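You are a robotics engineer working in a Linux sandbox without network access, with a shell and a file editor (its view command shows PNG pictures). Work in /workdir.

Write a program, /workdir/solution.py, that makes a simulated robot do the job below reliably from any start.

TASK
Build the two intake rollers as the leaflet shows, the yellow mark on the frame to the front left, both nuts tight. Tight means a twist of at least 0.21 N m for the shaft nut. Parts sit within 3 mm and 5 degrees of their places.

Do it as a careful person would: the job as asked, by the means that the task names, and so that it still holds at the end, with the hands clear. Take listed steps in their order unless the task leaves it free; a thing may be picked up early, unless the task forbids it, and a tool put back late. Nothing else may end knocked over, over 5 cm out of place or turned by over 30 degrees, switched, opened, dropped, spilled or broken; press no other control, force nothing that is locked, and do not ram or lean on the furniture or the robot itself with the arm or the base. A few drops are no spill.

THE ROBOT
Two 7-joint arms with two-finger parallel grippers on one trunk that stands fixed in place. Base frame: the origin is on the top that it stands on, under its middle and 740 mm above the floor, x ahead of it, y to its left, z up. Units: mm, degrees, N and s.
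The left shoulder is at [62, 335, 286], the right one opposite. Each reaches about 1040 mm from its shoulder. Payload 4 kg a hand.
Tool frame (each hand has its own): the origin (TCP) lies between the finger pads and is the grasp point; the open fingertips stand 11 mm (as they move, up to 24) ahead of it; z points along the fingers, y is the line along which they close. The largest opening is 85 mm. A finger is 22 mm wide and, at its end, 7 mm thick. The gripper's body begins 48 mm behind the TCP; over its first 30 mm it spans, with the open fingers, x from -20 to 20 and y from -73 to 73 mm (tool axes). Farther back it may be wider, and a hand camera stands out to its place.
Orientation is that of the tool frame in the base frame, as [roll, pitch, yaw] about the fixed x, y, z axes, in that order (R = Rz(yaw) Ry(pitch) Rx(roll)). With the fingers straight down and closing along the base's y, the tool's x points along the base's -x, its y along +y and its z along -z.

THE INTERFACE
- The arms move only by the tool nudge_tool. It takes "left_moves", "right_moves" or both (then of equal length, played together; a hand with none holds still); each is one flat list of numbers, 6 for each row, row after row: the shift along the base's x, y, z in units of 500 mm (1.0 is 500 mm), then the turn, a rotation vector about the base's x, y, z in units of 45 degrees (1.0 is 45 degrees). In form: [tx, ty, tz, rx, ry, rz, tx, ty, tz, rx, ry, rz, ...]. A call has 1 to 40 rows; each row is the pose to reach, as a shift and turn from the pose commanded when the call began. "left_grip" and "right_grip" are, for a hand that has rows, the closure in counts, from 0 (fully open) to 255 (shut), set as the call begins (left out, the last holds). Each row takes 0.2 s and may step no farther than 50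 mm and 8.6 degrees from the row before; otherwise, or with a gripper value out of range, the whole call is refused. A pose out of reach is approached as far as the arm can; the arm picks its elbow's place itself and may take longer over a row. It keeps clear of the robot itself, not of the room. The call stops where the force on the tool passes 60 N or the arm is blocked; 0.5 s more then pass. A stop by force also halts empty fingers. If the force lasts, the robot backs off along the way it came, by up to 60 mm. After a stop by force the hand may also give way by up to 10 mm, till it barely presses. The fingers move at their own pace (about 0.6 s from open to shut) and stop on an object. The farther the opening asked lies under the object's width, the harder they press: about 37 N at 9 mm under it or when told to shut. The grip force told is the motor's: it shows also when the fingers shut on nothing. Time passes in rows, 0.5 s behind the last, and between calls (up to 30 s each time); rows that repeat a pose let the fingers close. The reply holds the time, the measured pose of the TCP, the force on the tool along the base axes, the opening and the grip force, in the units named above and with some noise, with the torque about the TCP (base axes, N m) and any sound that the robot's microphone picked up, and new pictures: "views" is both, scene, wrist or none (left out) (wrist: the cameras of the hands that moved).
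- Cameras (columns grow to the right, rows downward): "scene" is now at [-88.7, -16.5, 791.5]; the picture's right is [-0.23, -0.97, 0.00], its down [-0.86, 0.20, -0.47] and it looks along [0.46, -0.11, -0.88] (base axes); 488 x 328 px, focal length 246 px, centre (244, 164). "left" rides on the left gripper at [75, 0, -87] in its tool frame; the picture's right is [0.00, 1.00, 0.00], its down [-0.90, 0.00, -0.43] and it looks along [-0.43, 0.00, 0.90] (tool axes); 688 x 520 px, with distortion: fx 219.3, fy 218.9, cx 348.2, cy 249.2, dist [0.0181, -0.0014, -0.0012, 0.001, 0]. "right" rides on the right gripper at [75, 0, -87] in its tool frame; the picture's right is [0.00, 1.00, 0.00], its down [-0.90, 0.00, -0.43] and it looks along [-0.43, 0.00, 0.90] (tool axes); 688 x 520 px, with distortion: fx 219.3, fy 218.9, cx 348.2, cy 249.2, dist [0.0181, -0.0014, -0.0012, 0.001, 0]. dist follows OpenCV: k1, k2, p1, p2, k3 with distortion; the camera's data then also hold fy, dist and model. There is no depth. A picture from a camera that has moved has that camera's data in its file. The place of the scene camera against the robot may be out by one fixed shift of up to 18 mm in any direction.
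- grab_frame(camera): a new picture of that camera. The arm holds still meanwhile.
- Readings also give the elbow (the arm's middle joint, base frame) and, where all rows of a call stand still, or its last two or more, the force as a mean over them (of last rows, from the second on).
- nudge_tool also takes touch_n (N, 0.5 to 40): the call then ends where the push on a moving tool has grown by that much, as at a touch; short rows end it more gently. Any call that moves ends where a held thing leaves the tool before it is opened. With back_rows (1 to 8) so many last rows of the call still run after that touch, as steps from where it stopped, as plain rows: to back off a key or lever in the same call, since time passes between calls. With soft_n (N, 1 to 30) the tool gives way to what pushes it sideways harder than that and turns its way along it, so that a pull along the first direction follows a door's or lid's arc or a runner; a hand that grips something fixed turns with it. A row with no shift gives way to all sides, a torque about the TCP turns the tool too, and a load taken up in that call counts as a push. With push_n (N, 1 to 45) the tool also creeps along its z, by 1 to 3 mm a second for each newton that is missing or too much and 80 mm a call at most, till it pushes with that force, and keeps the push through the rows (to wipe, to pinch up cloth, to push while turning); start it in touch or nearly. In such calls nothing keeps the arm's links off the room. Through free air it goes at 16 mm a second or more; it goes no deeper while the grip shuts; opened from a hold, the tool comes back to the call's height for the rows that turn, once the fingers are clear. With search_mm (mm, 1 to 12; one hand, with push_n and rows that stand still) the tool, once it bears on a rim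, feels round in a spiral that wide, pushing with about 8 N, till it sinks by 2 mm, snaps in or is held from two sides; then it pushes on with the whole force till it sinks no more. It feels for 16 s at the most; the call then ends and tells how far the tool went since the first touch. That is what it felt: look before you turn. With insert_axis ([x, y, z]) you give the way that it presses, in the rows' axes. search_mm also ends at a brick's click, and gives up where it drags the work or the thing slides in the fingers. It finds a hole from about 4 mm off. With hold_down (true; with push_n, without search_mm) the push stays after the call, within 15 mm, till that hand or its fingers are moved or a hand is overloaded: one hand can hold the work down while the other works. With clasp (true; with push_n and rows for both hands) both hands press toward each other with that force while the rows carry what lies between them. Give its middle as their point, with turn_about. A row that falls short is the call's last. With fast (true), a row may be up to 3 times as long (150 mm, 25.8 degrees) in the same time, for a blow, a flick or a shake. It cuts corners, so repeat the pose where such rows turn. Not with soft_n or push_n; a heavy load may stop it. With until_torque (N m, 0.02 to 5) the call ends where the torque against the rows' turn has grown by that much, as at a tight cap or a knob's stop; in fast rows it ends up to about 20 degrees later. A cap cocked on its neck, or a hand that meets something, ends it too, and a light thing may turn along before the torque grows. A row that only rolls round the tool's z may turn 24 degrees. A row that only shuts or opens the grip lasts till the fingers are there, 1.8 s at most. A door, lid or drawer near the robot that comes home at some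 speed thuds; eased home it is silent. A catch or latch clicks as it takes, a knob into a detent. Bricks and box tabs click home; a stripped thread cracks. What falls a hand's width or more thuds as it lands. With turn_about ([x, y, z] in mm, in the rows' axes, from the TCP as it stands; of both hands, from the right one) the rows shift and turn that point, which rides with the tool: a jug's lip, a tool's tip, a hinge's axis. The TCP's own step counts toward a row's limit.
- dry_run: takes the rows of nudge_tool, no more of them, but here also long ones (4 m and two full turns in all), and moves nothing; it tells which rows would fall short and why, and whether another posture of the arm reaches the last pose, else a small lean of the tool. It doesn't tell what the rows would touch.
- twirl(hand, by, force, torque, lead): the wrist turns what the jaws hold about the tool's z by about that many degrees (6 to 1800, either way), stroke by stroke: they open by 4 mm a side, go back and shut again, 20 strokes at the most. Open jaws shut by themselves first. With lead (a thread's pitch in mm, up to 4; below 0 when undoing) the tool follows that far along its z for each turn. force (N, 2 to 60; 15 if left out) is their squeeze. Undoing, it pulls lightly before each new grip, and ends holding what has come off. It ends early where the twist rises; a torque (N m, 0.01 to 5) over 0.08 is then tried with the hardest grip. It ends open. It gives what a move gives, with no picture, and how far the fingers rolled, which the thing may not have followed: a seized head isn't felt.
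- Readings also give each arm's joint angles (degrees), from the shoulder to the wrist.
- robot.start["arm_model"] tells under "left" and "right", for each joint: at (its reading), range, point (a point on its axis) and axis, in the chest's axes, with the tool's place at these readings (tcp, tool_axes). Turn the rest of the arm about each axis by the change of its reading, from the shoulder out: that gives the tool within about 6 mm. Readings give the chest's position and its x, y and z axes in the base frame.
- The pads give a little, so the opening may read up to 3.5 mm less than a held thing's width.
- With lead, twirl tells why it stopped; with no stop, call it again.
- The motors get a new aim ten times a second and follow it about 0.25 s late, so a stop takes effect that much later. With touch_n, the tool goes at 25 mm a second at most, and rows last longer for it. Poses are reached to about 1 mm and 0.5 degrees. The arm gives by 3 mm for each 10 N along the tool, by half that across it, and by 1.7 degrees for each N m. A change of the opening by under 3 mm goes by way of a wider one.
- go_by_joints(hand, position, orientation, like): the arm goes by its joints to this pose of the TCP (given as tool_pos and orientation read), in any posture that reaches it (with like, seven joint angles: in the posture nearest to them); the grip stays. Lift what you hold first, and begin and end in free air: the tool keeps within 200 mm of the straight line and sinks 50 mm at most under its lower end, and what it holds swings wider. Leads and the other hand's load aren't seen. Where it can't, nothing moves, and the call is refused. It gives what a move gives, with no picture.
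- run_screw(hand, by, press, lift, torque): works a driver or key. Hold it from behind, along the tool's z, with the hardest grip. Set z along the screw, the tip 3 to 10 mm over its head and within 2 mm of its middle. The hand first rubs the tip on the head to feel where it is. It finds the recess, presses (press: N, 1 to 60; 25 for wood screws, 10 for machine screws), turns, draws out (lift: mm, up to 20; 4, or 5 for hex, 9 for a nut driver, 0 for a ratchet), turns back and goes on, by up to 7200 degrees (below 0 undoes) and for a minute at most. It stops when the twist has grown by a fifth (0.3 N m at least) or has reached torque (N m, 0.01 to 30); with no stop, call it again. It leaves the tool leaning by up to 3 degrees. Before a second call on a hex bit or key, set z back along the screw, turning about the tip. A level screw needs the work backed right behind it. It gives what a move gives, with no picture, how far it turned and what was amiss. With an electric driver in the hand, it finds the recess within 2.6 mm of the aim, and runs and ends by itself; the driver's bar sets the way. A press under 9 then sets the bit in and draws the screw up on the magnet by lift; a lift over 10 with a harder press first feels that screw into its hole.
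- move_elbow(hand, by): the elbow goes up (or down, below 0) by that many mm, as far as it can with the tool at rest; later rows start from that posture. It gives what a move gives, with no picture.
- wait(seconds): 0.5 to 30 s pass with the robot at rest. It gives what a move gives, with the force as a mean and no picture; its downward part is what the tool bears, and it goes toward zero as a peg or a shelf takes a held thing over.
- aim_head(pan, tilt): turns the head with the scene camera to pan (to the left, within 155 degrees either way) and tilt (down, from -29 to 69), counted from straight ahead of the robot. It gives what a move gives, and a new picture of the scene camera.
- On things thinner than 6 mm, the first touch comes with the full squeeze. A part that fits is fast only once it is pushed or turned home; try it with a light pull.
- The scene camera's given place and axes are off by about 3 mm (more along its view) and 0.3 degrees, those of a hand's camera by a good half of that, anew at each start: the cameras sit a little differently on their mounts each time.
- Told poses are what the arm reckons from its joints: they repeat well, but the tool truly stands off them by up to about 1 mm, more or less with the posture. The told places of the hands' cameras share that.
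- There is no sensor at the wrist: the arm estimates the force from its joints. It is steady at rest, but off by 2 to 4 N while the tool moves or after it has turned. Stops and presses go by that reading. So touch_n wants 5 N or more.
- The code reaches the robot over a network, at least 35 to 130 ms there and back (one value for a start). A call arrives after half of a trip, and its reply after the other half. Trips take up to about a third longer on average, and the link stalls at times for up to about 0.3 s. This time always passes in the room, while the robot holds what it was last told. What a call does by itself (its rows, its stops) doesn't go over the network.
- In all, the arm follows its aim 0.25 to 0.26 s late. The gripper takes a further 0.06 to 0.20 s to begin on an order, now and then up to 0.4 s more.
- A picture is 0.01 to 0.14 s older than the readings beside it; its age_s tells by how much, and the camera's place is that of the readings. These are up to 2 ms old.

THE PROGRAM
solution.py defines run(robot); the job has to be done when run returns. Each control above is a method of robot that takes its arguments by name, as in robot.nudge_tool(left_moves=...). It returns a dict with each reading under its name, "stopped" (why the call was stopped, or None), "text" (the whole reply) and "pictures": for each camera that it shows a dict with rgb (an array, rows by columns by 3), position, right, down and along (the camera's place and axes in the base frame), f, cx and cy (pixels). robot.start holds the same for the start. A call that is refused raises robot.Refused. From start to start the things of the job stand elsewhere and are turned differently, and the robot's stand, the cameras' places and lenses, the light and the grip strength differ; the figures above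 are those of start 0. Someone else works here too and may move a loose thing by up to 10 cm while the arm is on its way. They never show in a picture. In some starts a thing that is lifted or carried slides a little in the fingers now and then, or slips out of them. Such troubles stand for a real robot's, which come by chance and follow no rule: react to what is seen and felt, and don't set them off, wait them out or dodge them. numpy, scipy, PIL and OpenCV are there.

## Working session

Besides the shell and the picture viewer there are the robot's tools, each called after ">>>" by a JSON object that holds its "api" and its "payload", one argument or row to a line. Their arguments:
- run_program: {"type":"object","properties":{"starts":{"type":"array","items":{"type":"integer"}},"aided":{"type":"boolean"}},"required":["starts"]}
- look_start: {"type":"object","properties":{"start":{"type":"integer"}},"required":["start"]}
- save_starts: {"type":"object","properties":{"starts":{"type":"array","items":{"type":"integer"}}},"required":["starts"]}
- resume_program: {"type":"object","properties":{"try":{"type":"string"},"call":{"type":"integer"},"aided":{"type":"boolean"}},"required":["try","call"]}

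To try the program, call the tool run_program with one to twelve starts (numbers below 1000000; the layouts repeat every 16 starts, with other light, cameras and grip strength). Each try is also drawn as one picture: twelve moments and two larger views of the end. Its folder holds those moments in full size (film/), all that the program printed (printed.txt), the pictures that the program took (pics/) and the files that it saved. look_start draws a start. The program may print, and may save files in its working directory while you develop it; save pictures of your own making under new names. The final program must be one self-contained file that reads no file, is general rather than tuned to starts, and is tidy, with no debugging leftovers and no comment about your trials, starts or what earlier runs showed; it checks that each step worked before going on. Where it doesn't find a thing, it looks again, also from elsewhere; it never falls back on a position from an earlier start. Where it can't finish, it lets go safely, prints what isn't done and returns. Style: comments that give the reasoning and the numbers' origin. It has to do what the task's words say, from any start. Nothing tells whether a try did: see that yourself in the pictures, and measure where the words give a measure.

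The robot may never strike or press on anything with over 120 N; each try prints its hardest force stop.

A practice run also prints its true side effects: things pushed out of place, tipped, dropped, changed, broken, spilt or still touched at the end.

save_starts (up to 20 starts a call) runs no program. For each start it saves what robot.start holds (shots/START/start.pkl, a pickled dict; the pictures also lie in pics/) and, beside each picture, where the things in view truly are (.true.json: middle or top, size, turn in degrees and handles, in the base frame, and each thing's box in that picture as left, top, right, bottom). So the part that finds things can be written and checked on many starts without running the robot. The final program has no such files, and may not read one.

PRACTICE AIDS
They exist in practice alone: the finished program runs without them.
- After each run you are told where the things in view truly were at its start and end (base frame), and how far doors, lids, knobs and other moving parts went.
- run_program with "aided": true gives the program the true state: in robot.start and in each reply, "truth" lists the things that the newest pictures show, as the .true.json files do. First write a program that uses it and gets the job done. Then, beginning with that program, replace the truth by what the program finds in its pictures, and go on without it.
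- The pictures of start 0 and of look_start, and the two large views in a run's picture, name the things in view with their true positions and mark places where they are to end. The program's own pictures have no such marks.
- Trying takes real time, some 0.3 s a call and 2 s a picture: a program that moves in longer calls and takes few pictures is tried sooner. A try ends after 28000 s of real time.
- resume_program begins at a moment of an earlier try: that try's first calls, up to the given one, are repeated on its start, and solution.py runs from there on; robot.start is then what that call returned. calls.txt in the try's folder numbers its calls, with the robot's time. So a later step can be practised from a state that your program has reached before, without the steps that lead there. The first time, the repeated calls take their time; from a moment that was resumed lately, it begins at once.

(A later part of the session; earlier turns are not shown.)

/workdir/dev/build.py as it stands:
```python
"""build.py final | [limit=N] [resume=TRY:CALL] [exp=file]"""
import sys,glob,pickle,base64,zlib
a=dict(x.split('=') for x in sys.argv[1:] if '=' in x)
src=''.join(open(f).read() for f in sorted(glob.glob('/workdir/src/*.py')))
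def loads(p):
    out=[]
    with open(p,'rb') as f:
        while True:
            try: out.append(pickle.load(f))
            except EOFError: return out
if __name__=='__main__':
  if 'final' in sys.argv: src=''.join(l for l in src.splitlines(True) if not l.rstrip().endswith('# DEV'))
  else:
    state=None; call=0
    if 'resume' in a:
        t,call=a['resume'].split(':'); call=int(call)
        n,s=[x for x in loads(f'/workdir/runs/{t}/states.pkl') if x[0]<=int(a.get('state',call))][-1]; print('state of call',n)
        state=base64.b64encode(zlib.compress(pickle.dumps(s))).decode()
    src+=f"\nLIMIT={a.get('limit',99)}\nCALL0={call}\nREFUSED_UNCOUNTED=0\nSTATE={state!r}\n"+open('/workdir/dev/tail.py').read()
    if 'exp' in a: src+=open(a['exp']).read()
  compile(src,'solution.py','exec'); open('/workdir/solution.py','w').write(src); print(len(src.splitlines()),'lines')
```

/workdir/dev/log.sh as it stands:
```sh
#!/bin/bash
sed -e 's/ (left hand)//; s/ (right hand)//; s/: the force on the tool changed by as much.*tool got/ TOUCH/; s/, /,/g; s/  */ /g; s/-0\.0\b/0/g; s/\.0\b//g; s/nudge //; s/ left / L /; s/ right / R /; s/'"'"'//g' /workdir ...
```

```bash
cd /workdir; python3 dev/build.py; cd dev; export OMP_NUM_THREADS=1; (python3 mock.py "range(3,6)" > /tmp/m0 2>&1 & python3 mock.py "range(6,8)" > /tmp/m1 2>&1; wait); cat /tmp/m0 /tmp/m1
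```

```text
2025 lines
start 3
   take short [570. 152.  18.] 0 right cost 14.0 14 [ 27.  65.  -0.  59. -46.  58. 106.]
   take long [679. -60.  13.] 0 right cost 8.0 0 [  7.  66.  -0.  58. -43.  64. 112.]
   clock 685 swings 29 cpu 20
start 4
   take short [ 141. -255.   11.] 90 left cost 110.0 0 [ 72.  50.   0.  91. -36.  34. -90.]
   take short [ 300. -116.   23.] 90 right cost 58.000000000000014 0 [ 22.  37.  -0. 124. -36.  35. -31.]
   take long [ 141. -294.   13.] 0 left cost 14.0 14 [ 64.  61.   0.  71. 134. -59. -60.]
   take plate [ 215. -240.   26.] 0 left cost 8.0 16 [ 75.  53.   0.  73.   0.  54. -30.]
   take nut [758. 239.  19.] 0 left cost 14.0 0 [  7.  71.   0.  32.   0.  77. -19.]
   clock 775 swings 38 cpu 22
start 5
   take nut [734. 242.  19.] 0 left cost 14.0 0 [  7.  66.   0.  44.   0.  70. -79.]
   clock 697 swings 27 cpu 19
start 6
green wheel: the part is never where it was seen
Traceback (most recent call last):
  File "/workdir/dev/mock.py", line 57, in <module>
    try: b.build(); b.withdraw()
         ~~~~~~~^^
  File "/workdir/src/h_build.py", line 475, in build
    self.add(kind, shaft)
    ~~~~~~~~^^^^^^^^^^^^^
  File "/workdir/src/h_build.py", line 451, in add
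    self.recover(kind, shaft)
    ~~~~~~~~~~~~^^^^^^^^^^^^^
  File "/workdir/src/h_build.py", line 441, in recover
    self.search(kind, self.bench.unbuilt(kind), 3)
    ~~~~~~~~~~~^^^^^^^^^^^^^^^^^^^^^^^^^^^^^^^^^^^
  File "/workdir/src/h_build.py", line 137, in search
    self.refresh([self.look(plan.arm)], place, 220)
    ~~~~~~~~~~~~^^^^^^^^^^^^^^^^^^^^^^^^^^^^^^^^^^^
  File "/workdir/src/h_build.py", line 90, in refresh
    board, share = fit_outline(views, self.bench.board, unhidden(edge), SLIDE, (3, 2), WOOD_EDGE)
                   ~~~~~~~~~~~^^^^^^^^^^^^^^^^^^^^^^^^^^^^^^^^^^^^^^^^^^^^^^^^^^^^^^^^^^^^^^^^^^^
  File "/workdir/src/b_view.py", line 173, in fit_outline
    outline = outline_for(view, where)
  File "/workdir/src/b_view.py", line 200, in <lambda>
    return lambda view, where: outline[view.sees(apply(where, outline[:, :3]))]
                                       ^^^^^^^^^
AttributeError: 'NoneType' object has no attribute 'sees'
```

>>> {"api": "run_program", "payload": {
  "starts": [16,17,18,19]
}}

```text
start 16: the program ran to its end; ended at 1141 s after 432 calls; force stops 0; side effects: none; picture: runs/020_start16/film.png
truly, at the start (base frame, mm): long spacer middle [500.0, -262.0, 11.0], turned 45.0 degrees; green intake wheel middle [553.0, -115.0, 21.0], turned -72.0 degrees; short spacer middle [162.0, -113.0, 6.0], turned -4.0 degrees; orange intake wheel middle [801.0, 183.0, 19.0], turned -130.0 degrees; short spacer middle [437.0, 145.0, 12.0], turned 51.0 degrees; green intake wheel middle [538.0, 217.0, 21.0], turned -111.0 degrees; short spacer middle [173.0, -190.0, 18.0], turned -107.0 degrees; short spacer middle [568.0, 66.0, 18.0], turned -87.0 degrees; orange intake wheel middle [332.0, -368.0,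 21.0], turned -171.0 degrees; short spacer middle [252.0, -384.0, 18.0], turned -139.0 degrees; green intake wheel middle [488.0, -164.0, 21.0], turned 68.0 degrees; short spacer middle [723.0, 350.0, 6.0], turned -34.0 degrees; orange intake wheel middle [657.0, -56.0, 21.0], turned 144.0 degrees; long spacer middle [754.0, 256.0, 13.0], turned 97.0 degrees; side plate middle [198.0, -290.0, 26.0], turned 135.0 degrees; shaft nut middle [647.0, 258.0, 19.0], turned 45.0 degrees
truly, at the end (base frame, mm): green intake wheel middle [488.0, 0.0, 82.0], turned -75.0 degrees; orange intake wheel middle [488.0, 0.0, 114.0], turned -135.0 degrees; green intake wheel middle [410.0, -78.0, 126.0], turned -135.0 degrees; orange intake wheel middle [410.0, -78.0, 95.0], turned 165.0 degrees; green intake wheel middle [410.0, -78.0, 63.0], turned 106.0 degrees; orange intake wheel middle [488.0, 0.0, 51.0], turned 165.0 degrees; side plate middle [449.0, -40.0, 154.0], turned -135.0 degrees; shaft nut middle [410.0, -78.0, 165.0], turned 1.0 degrees; shaft nut middle [488.0, 0.0, 165.0], turned 128.0 degrees
short spacer: the ring has shifted in the fingers
Both rollers are built and both nuts are tight.

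start 17: the program ran to its end; ended at 922 s after 457 calls; force stops 0; side effects: ir nut1 on the floor; picture: runs/020_start17/film.png
truly, at the start (base frame, mm): long spacer middle [570.0, 99.0, 24.0], turned 19.0 degrees; green intake wheel middle [420.0, -75.0, 21.0], turned 107.0 degrees; short spacer middle [644.0, 215.0, 18.0], turned -24.0 degrees; orange intake wheel middle [582.0, 419.0, 21.0], turned 140.0 degrees; short spacer middle [697.0, 379.0, 6.0], turned 54.0 degrees; green intake wheel middle [475.0, 539.0, 10.0], turned -94.0 degrees; short spacer middle [634.0, 27.0, 18.0], turned -48.0 degrees; short spacer middle [645.0, 153.0, 18.0], turned -44.0 degrees; orange intake wheel middle [654.0, -68.0, 21.0], turned -111.0 degrees; short spacer middle [477.0, -173.0, 18.0], turned 16.0 degrees; green intake wheel middle [679.0, -203.0, 17.0], turned 147.0 degrees; short spacer middle [349.0, 257.0, 6.0], turned -116.0 degrees; orange intake wheel middle [603.0, 320.0, 21.0], turned 63.0 degrees; long spacer middle [331.0, 300.0, 11.0], turned 91.0 degrees; side plate middle [495.0, -265.0, 26.0], turned -180.0 degrees; shaft nut middle [406.0, 449.0, 19.0], turned -165.0 degrees
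truly, at the end (base frame, mm): green intake wheel middle [494.0, 145.0, 82.0], turned 89.0 degrees; orange intake wheel middle [494.0, 145.0, 114.0], turned 89.0 degrees; green intake wheel middle [492.0, 35.0, 126.0], turned -151.0 degrees; orange intake wheel middle [494.0, 145.0, 51.0], turned -92.0 degrees; green intake wheel middle [492.0, 35.0, 63.0], turned -151.0 degrees; orange intake wheel middle [492.0, 35.0, 95.0], turned 29.0 degrees; side plate middle [493.0, 90.0, 154.0], turned -92.0 degrees; shaft nut middle [494.0, 145.0, 165.0], turned 104.0 degrees
side plate: the part slipped out of the fingers
shaft nut: the frame is not in sight
shaft nut: the part does not go on
shaft nut: the part does not go on
Not done: tightening the nut on the shaft at the yellow mark.

start 18: the program ran to its end; ended at 781 s after 459 calls; force stops 0; side effects: none; picture: runs/020_start18/film.png
truly, at the start (base frame, mm): long spacer middle [466.0, -324.0, 13.0], turned -179.0 degrees; green intake wheel middle [518.0, -78.0, 21.0], turned 176.0 degrees; short spacer middle [560.0, -322.0, 11.0], turned -3.0 degrees; orange intake wheel middle [390.0, 533.0, 10.0], turned -92.0 degrees; short spacer middle [534.0, 319.0, 18.0], turned -167.0 degrees; green intake wheel middle [398.0, 322.0, 21.0], turned -117.0 degrees; short spacer middle [679.0, 228.0, 6.0], turned -36.0 degrees; short spacer middle [549.0, 227.0, 18.0], turned 14.0 degrees; orange intake wheel middle [625.0, -2.0, 21.0], turned -43.0 degrees; short spacer middle [674.0, -110.0, 12.0], turned -81.0 degrees; green intake wheel middle [377.0, -175.0, 21.0], turned 55.0 degrees; short spacer middle [450.0, 213.0, 18.0], turned 108.0 degrees; orange intake wheel middle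 [675.0, 395.0, 18.0], turned -140.0 degrees; long spacer middle [323.0, 438.0, 13.0], turned -145.0 degrees; side plate middle [495.0, -265.0, 26.0], turned 180.0 degrees; shaft nut middle [417.0, 457.0, 19.0], turned -143.0 degrees
truly, at the end (base frame, mm): long spacer middle [495.0, 145.0, 136.0], turned -155.0 degrees; green intake wheel middle [495.0, 35.0, 63.0], turned -150.0 degrees; orange intake wheel middle [495.0, 145.0, 114.0], turned -150.0 degrees; green intake wheel middle [495.0, 145.0, 82.0], turned -150.0 degrees; orange intake wheel middle [495.0, 145.0, 51.0], turned -30.0 degrees; short spacer middle [495.0, 145.0, 98.0], turned -8.0 degrees; green intake wheel middle [495.0, 35.0, 126.0], turned 30.0 degrees; orange intake wheel middle [495.0, 35.0, 95.0], turned -150.0 degrees; side plate middle [421.0, 258.0, 16.0], turned -132.0 degrees; shaft nut middle [417.0, 457.0, 19.0], turned -143.0 degrees; shaft nut middle [500.0, 440.0, 19.0], turned 90.0 degrees
side plate: the frame is not in sight
side plate: the frame is not in sight
side plate: the stud was not where it should be
side plate: the frame is not in sight
side plate: the frame is not in sight
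side plate: the stud was not where it should be
side plate: the stud was not where it should be
side plate: the frame is not in sight
Stopping: the side plate could not be put on.
Not done: side plate on the shaft at the yellow mark; shaft nut on the shaft at the yellow mark; shaft nut on the other shaft.

start 19: the program ran to its end; ended at 1026 s after 385 calls; force stops 0; side effects: none; picture: runs/020_start19/film.png
truly, at the start (base frame, mm): long spacer middle [679.0, -60.0, 13.0], turned -34.0 degrees; green intake wheel middle [420.0, -75.0, 21.0], turned 107.0 degrees; short spacer middle [550.0, -170.0, 18.0], turned 14.0 degrees; orange intake wheel middle [464.0, 270.0, 21.0], turned 32.0 degrees; short spacer middle [350.0, 445.0, 6.0], turned 79.0 degrees; green intake wheel middle [320.0, 374.0, 10.0], turned 2.0 degrees; short spacer middle [570.0, 152.0, 18.0], turned -71.0 degrees; short spacer middle [581.0, 84.0, 18.0], turned -127.0 degrees; orange intake wheel middle [469.0, -361.0, 10.0], turned 100.0 degrees; short spacer middle [639.0, 115.0, 18.0], turned 13.0 degrees; green intake wheel middle [632.0, -234.0, 21.0], turned 125.0 degrees; short spacer middle [317.0, 528.0, 6.0], turned 104.0 degrees; orange intake wheel middle [556.0, 374.0, 21.0], turned -102.0 degrees; long spacer middle [632.0, 219.0, 24.0], turned -67.0 degrees; side plate middle [495.0, -265.0, 26.0], turned -180.0 degrees; shaft nut middle [425.0, 440.0, 19.0], turned 90.0 degrees
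truly, at the end (base frame, mm): green intake wheel middle [495.0, 35.0, 63.0], turned 91.0 degrees; orange intake wheel middle [495.0, 145.0, 51.0], turned 30.0 degrees; green intake wheel middle [495.0, 35.0, 126.0], turned -89.0 degrees; orange intake wheel middle [495.0, 35.0, 95.0], turned 151.0 degrees; green intake wheel middle [495.0, 145.0, 82.0], turned 150.0 degrees; orange intake wheel middle [495.0, 145.0, 114.0], turned -150.0 degrees; side plate middle [496.0, 91.0, 154.0], turned -90.0 degrees; shaft nut middle [495.0, 145.0, 165.0], turned 11.0 degrees; shaft nut middle [495.0, 35.0, 165.0], turned -2.0 degrees
Both rollers are built and both nuts are tight.
```

```bash
cd /workdir; bash dev/log.sh 020_start16 | awk '/checkpoint.*\(7 7\)/{p=1} p' | cut -c1-330
```

```text
== checkpoint 352 (7 7) clock 643.90 real 1042
#353 t648 go_by R -> [498.2 -697.3 317.7] F [3.9 0.3 -0.6] op 33.70 [-0.4 0 -0.1 -0.1 0 0.3 0.2]
#354 t652 go_by R -> [-173.9 -864.3 417.2] F [5.3 -1 -0.2] op 33.70 [2.3 -0.1 3.4 0.2 -1.4 0.7 1.2]
travel L [198.3 -291 41.2] cost 0.00 [0] (1 1) [77 50 0 43 0 87 -33] [77 59 0 60 0 61 -33]
#355 t656 go_by L -> [704.6 294.2 337.2] F [0.1 -0.1 0.4] op 61.20 [-0.7 -0.1 -1.1 0 0.5 0.2 -0.2]
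#356 t660 go_by L -> [197.8 -291.3 227.6] F [0.9 -0.1 0.5] op 61.20 [-0.1 0 -0.2 0.1 0.2 -0.2 0.1]
#357 t661 L 5 [-6.6 80 -126.4 0.1 0 0.1] {left_grip: 101} -> [191.9 -210.2 102.1] F [-0.5 -0.1 -0.1] op 51.30
#358 pic left
#359 t663 L 4 [6.4 -80.8 -0.9 0.1 0 0] -> [197.7 -291.5 100] F [-0.2 -0.1 -1.2] op 51.30
#360 pic left
board [-2 -0.3] 0.30
found ((plate [196.8 -289.5 26] 0.00 45.17 0.80))
travel L [196.8 -289.5 41.2] cost 0.00 [0] () [78 50 0 44 0 86 -33] [78 59 0 60 0 61 -33]
#361 t664 L 2 [-0.9 2 -18.8 -0.4 0 0.1] {left_grip: 101} -> [197 -289 82.5] F [-0.4 -0.6 -0.3] op 51.30
#362 t667 L 10 [-0.2 -0.5 -41.3 0.1 0 0.1] {touch_n: 8} -> [197.2 -290.5 40.6] F [0.6 -0.8 1.5] op 51.30
#363 t668 L 2 [0 0 0 0 0 0] {left_grip: 170} -> [197.3 -290.4 40.4] F [0.3 -0.3 0.4] op 38.10
#364 t671 L 9 [-0.5 0.9 187.6 0.1 0 -0.4] -> [196.9 -289.1 228.4] F [-0.7 0.1 -1.9] op 38.10
#365 pic left
held plate [-0.4 0.4 15.6] moved [0.1 -0.7 -1.2] [0 0 0] 0.76
travel L [449.3 -38.4 169.2] cost 0.00 [0] (1) [43 34 0 74 0 72 -89] [43 37 0 79 0 63 -89]
#366 t675 go_by L -> [450 -38.3 227.6] F [-1 -0.2 -1.7] op 38.10 [0 0.1 0.6 0 -0.5 -0.1 0.7]
#367 t676 L 4 [-0.7 -0.1 -32 0.1 -0.1 0.1] -> [447.8 -38.4 195.2] F [-0.4 1.9 -1.4] op 38.10
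#368 t678 L 7 [-96.2 -100.1 0 0 0 0] -> [352.2 -139.2 195.9] F [-0.5 0.3 -0.4] op 38.10
#369 pic left
held plate [-0.1 0.3 15.7] moved [0.1 0.3 -0.1] [-0.1 0.1 0] 0.73
tip [-1 -0.7 0]
#370 t680 L 6 [76.1 78.3 0 0 0 0] -> [428.6 -60.2 196] F [-0.7 -0.6 -1.3] op 38.10
#371 pic left
held plate [-0.1 0.4 15.6] moved [0.1 0 0] [0 0 0] 0.65
tip [0 -0.5 0]
studs 110.29 -44.99
#372 t682 L 3 [19.6 20.7 1.6 0 0 -0.4] -> [448 -39.6 197.6] F [-0.2 0.2 -1.8] op 38.10
#373 t683 L 2 [0.2 0.1 -5 -0.1 0.1 0.1] {touch_n: 8} -> [448 -39.6 192.1] F [0.1 -0.1 0.5] op 38.10
#374 t684 L 5 [0.2 0.1 -9.5 -0.1 0.1 0.1] {touch_n: 6} -> [448 -39.8 183.1] F [0.7 0.1 -0.8] op 38.10
entry [-0.2 -0.3] -6.54 [0.7 0.1 -0.8]
entry [-0.2 -0.3] -6.54 [0.7 0.1 -0.8]
entry [-0.2 -0.3] -6.54 [0.7 0.1 -0.8]
#375 t686 L 5 [0 0 -15.8 0 0 0] {touch_n: 10} -> [448.7 -39.4 168.7] F [-0.4 -0.7 3.7] op 38.10
seat 1.41 [-0.4 -0.7 3.7]
#376 pic left
held plate [-0.2 0.5 15.6] moved [0 -0.1 0] [-0.1 0.1 0.2] 0.61
holes [-0.6 -0.5]
#377 t688 L 2 [0 0 0 0 0 0] {left_grip: 109} -> [448.5 -39.3 166.8] F [-0.9 -0.7 1.4] op 49.30
#378 t689 L 3 [0 0 30 0 0 0] -> [447.8 -38.8 197.5] F [0.1 0 -1.3] op 49.30
#379 t690 L 3 [0 0 30.5 0 0 0] -> [448.5 -39.7 227.6] F [-0.8 -0.5 -0.8] op 49.30
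== checkpoint 379 (8 8) clock 690.10 real 1120
travel L [646.4 256.2 39.6] cost 0.00 [0] (2) [7 42 0 59 0 79 -79] [7 54 0 73 0 54 -79]
#380 t693 L 10 [197.9 295.9 0.4 -0.2 0.2 26.7] -> [646.2 256.8 228.1] F [0.2 -0.2 -1.4] op 49.30
#381 t695 L 5 [-24.5 -76.6 -128.5 0.4 0 -0.3] {left_grip: 126} -> [621.7 179.7 99.8] F [0.3 0 -0.9] op 43.20
#382 pic left
#383 t696 L 4 [24.7 76.5 -0.2 -0.2 -0.2 0.1] -> [647.2 257 99.2] F [-1.4 -0.6 -0.7] op 43.20
#384 pic left
board [-0.4 -2.4] 0.79
found ((nut [685.1 217.6 19] 0.00 59.59 0.89) (nut [647.4 257 19] 0.00 0.74 0.81))
travel L [647.4 257 39.6] cost 0.00 [0] () [7 42 0 59 0 79 -79] [7 54 0 73 0 54 -79]
#385 t698 L 2 [0.2 0 -19.6 -0.1 -0.1 0.1] {left_grip: 126} -> [646.4 256.5 80.1] F [-1.2 0 -0.7] op 43.20
#386 t701 L 10 [1 0.5 -40.5 -0.2 -0.2 0.1] {touch_n: 8} -> [647.6 256.9 39.3] F [0.8 -1.2 -0.4] op 43.20
#387 t702 L 2 [0 0 0 0 0 0] {left_grip: 198} -> [647.6 257 39.4] F [0.7 -1.3 -0.6] op 27.90
#388 t704 L 9 [-0.2 0 188.6 0.3 0.3 0.1] -> [647.1 257 228.2] F [1.2 -1.9 0.3] op 27.90
#389 pic left
held nut [1.2 0.7 20.4] moved [1 0.9 0] [0 0 0] 0.64
travel L [408.4 -79.1 185] cost 0.00 [11] (2) [49 34 0 73 0 72 -100] [49 37 0 78 0 66 -100]
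#390 t708 L 12 [-238.7 -336.1 -0.2 -0.3 0.1 -22.2] -> [408.3 -79.5 227.9] F [0.1 -1.4 -1.2] op 27.90
#391 t709 L 3 [0.1 0.4 -24.5 0.1 0.1 0] -> [408.8 -78.6 202.9] F [1.7 -0.1 0.1] op 27.90
#392 t710 L 4 [-47.1 -58.1 0 0 0 0] -> [361.6 -136.8 203.6] F [0.5 0 -1.9] op 27.90
#393 pic left
held nut [1.2 0.5 20.4] moved [-0.2 0.2 0] [0 0 0] 0.67
tip [0 0.1 0]
#394 t712 L 4 [46.9 57.7 0.8 0 -0.4 0.4] -> [408.8 -78.8 204] F [0.9 -0.6 -1.5] op 27.90
#395 t713 L 2 [-0.3 -0.3 -3.6 0 0.3 -0.1] {touch_n: 8} -> [408.8 -79.2 200.7] F [-0.4 -0.5 0.1] op 27.90
#396 t714 L 5 [-0.3 0.1 -10.3 -0.1 0.2 0] {touch_n: 6} -> [409.2 -78.5 193.4] F [1.5 1 1.7] op 27.90 stopped in row 4 TOUCH
entry [0.7 0.6] -4.00 [1.5 1 1.7]
entry [0.7 0.6] -4.00 [1.5 1 1.7]
entry [0.7 0.6] -4.00 [1.5 1 1.7]
#397 t716 L 2 [0 0 0 0 0 0] {push_n: 8} -> [409.1 -78.5 193.4] F [1.4 3.8 6.8] op 27.90
#398 t717 L 2 [0 0 0 0 0 0] {left_grip: 146} -> [409.1 -78.5 193.3] F [0.8 -0.2 1.5] op 36.00
#399 t718 L 2 [0.5 0 0 0.2 -0.1 -0.1] -> [409 -79.5 190.3] F [0.9 -0.2 2.4] op 36.00
#400 t783 twirl L {by: 1800,lead: 1.25,torque: 0.4} -> [409.1 -77.7 187.5] F [0.9 -0.7 -1.9] op 42.20 fingers rolled: 1020 strokes: 6
twirl [21.5 48.8 -57.9 76.5 41.7 76.5 170.2] [9 -19 38]
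#401 t856 twirl L {by: 1780,lead: 1.25,torque: 0.4} -> [409.3 -78.5 185.9] F [1.5 -2.2 -2.3] op 42.20 fingers rolled: 890 strokes: 6
twirl [22.3 47.8 -55.2 76.7 39.7 75.1 161.4] [39 -31 44]
#402 t894 twirl L {by: 890,lead: 1.25,torque: 0.4} -> [409.4 -78 184.9] F [0 0.5 -1.2] op 42.20 fingers rolled: 284 strokes: 4 stopped: the twist at the wrist rose to the torque asked for
twirl [36.4 39.1 -24.5 77.1 17.6 67.5 48.6] [-24 2 14]
#403 t906 twirl L {by: 606,lead: 1.25,torque: 0.4} -> [409.2 -78.8 184.6] F [0.8 0.1 -1] op 42.20 fingers rolled: 1 strokes: 2 stopped: the twist at the wrist rose to the torque asked for
twirl [36.2 39.4 -24.8 76.7 17.7 67.9 49.7] [-2 5 9]
#404 t907 L 4 [0 0 43.4 0 0 0] -> [409.2 -78.2 228.2] F [-0.6 -0.7 -1.7] op 42.20
== checkpoint 404 (9 8) clock 907.00 real 1882
travel L [685.1 217.6 39.6] cost 0.00 [0] (1) [10 50 0 44 0 86 38] [10 59 0 60 0 61 38]
#405 t910 go_by L -> [685.4 217.4 227.9] F [0.4 -0.3 -1.3] op 42.20 [-0.8 0.3 -1.7 -0.5 1.2 0.4 -0.3]
#406 t912 L 5 [-53.8 59.6 -128.3 0.1 -0.2 0.2] {left_grip: 126} -> [632.1 277.3 99.7] F [-0.2 0.4 -0.3] op 43.20
#407 pic left
#408 t914 L 3 [53 -59.7 -0.1 -0.1 0.1 -0.3] -> [684.5 217.5 99.6] F [0.4 1 0.4] op 43.20
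#409 pic left
board [-1.1 0.1] 0.93
found ((nut [684.4 217.7 19] 0.00 0.14 0.84))
travel L [684.4 217.7 39.6] cost 0.00 [0] () [10 50 0 44 0 86 38] [10 59 0 60 0 61 38]
#410 t916 L 2 [-0.1 0.2 -20 0 0.3 0.1] {left_grip: 126} -> [684.7 217.1 79.5] F [-0.2 1.6 0.1] op 43.20
#411 t918 L 9 [-0.3 0.6 -39.9 0 -0.1 0.1] {touch_n: 8} -> [683.9 218 39.6] F [1.9 -0.6 0.7] op 43.20
#412 t919 L 2 [0 0 0 0 0 0] {left_grip: 198} -> [684 217.9 39.9] F [1.7 -1.5 1] op 29.60
#413 t922 L 9 [0.4 -0.2 188.1 0 -0.1 0.1] -> [684.2 218.3 228.7] F [1.5 -0.5 -0.6] op 29.60
#414 pic left
held nut [1.1 0.2 20.9] moved [0.3 -0.6 0] [0 0 0] 0.65
travel L [487.9 0.2 185.5] cost 0.00 [8.9] (2) [38 35 0 73 0 73 68] [38 37 0 77 0 66 68]
#415 t925 L 10 [-196.3 -218.1 -0.7 0.2 0 -57.6] -> [488 -0.2 227.4] F [1.3 -2.1 -2.5] op 29.60
#416 t926 L 3 [-0.1 0.4 -23.5 0.1 0.3 0.3] -> [488.2 0.3 203.2] F [1.3 -1.5 -0.6] op 29.60
#417 t927 L 4 [18.7 71.5 0 0 0 0] -> [507.2 72.1 203.4] F [0.6 -1.3 -1.3] op 29.60
#418 pic left
held nut [1 0.4 20.9] moved [-0.1 0.2 0] [0 0 0] 0.54
tip [-0.1 0.9 0]
#419 t929 L 4 [-19.3 -71.2 1.5 0.1 -0.1 -0.1] -> [487.5 -0.1 204.9] F [1.5 -1.6 -1.1] op 29.60
#420 t930 L 2 [0.4 1 -4 0.1 -0.1 0] {touch_n: 8} -> [487.4 1.5 201.2] F [-0.8 -0.5 0] op 29.60
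#421 t931 L 5 [0.5 -0.6 -10.3 0 -0.1 -0.1] {touch_n: 6} -> [488.7 1.1 197.4] F [-0.4 0.9 1] op 29.60 stopped in row 4 TOUCH
entry [0.7 0.2] -0.50 [-0.4 0.9 1]
#422 t935 L 13 [0 0 0 0 0 0] {push_n: 4,insert_axis: [0,0,-1]} -> [487.7 0.3 193.9] F [-0.1 -0.8 3.4] op 29.60
entry [-0.2 -0.6] -4.00 [-0.1 -0.8 3.4]
entry [-0.2 -0.6] -4.00 [-0.1 -0.8 3.4]
#423 t936 L 2 [0 0 0 0 0 0] {push_n: 8} -> [487.7 0.2 193.9] F [-3 0.4 7.3] op 29.60
#424 t937 L 2 [0 0 0 0 0 0] {left_grip: 141} -> [487.7 0.2 193.9] F [0.6 0.8 0] op 38.10
#425 t938 L 2 [-0.4 -0.1 0 -0.1 0.1 0.2] -> [488 1 189] F [-0.4 1 0.1] op 38.10
#426 t1000 twirl L {by: 1800,lead: 1.25,torque: 0.4} -> [487.7 -0.9 186.5] F [1.6 -1.4 -3.1] op 44.50 fingers rolled: 850 strokes: 6
twirl [11.2 47 -52.6 76.1 37.1 73.9 170.6] [39 -3 13]
#427 t1071 twirl L {by: 1800,lead: 1.25,torque: 0.4} -> [487.9 -0.5 184.2] F [0.5 -2 -3.1] op 44.50 fingers rolled: 900 strokes: 6
twirl [9.7 48.1 -55 76.3 38.2 74.1 170.6] [32 -21 6]
#428 t1122 twirl L {by: 1050,lead: 1.25,torque: 0.4} -> [487.8 -0.8 183.9] F [-0.3 0.1 0.9] op 43.90 fingers rolled: 413 strokes: 5 stopped: the twist at the wrist rose to the torque asked for
twirl [28.2 38 -15.8 77.1 9.8 65.8 27.9] [1 13 -20]
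#429 t1134 twirl L {by: 637,lead: 1.25,torque: 0.4} -> [487.7 -0.7 183.8] F [0.2 0.6 -0.4] op 42.20 fingers rolled: 1 strokes: 2 stopped: the twist at the wrist rose to the torque asked for
twirl [27.9 38 -16.6 77.2 10.4 65.8 30.4] [-3 20 -15]
#430 t1135 L 4 [0 0 44.2 0 0 0] -> [487.4 -0.5 228.2] F [-1.8 0.3 -1.7] op 42.20
== checkpoint 430 (9 9) clock 1135.40 real 2751
#431 t1138 go_by L -> [607.3 409.1 289.5] F [-0.9 -0.9 0.2] op 42.20 [0.7 0.2 1.4 -0.3 -0.9 0 0.9]
#432 t1141 go_by L -> [380.6 778.6 361.2] F [0 1.8 -0.1] op 42.20 [1.9 -0.1 2.9 0 -1.6 0 1.3]
== end 432 real 2757
```

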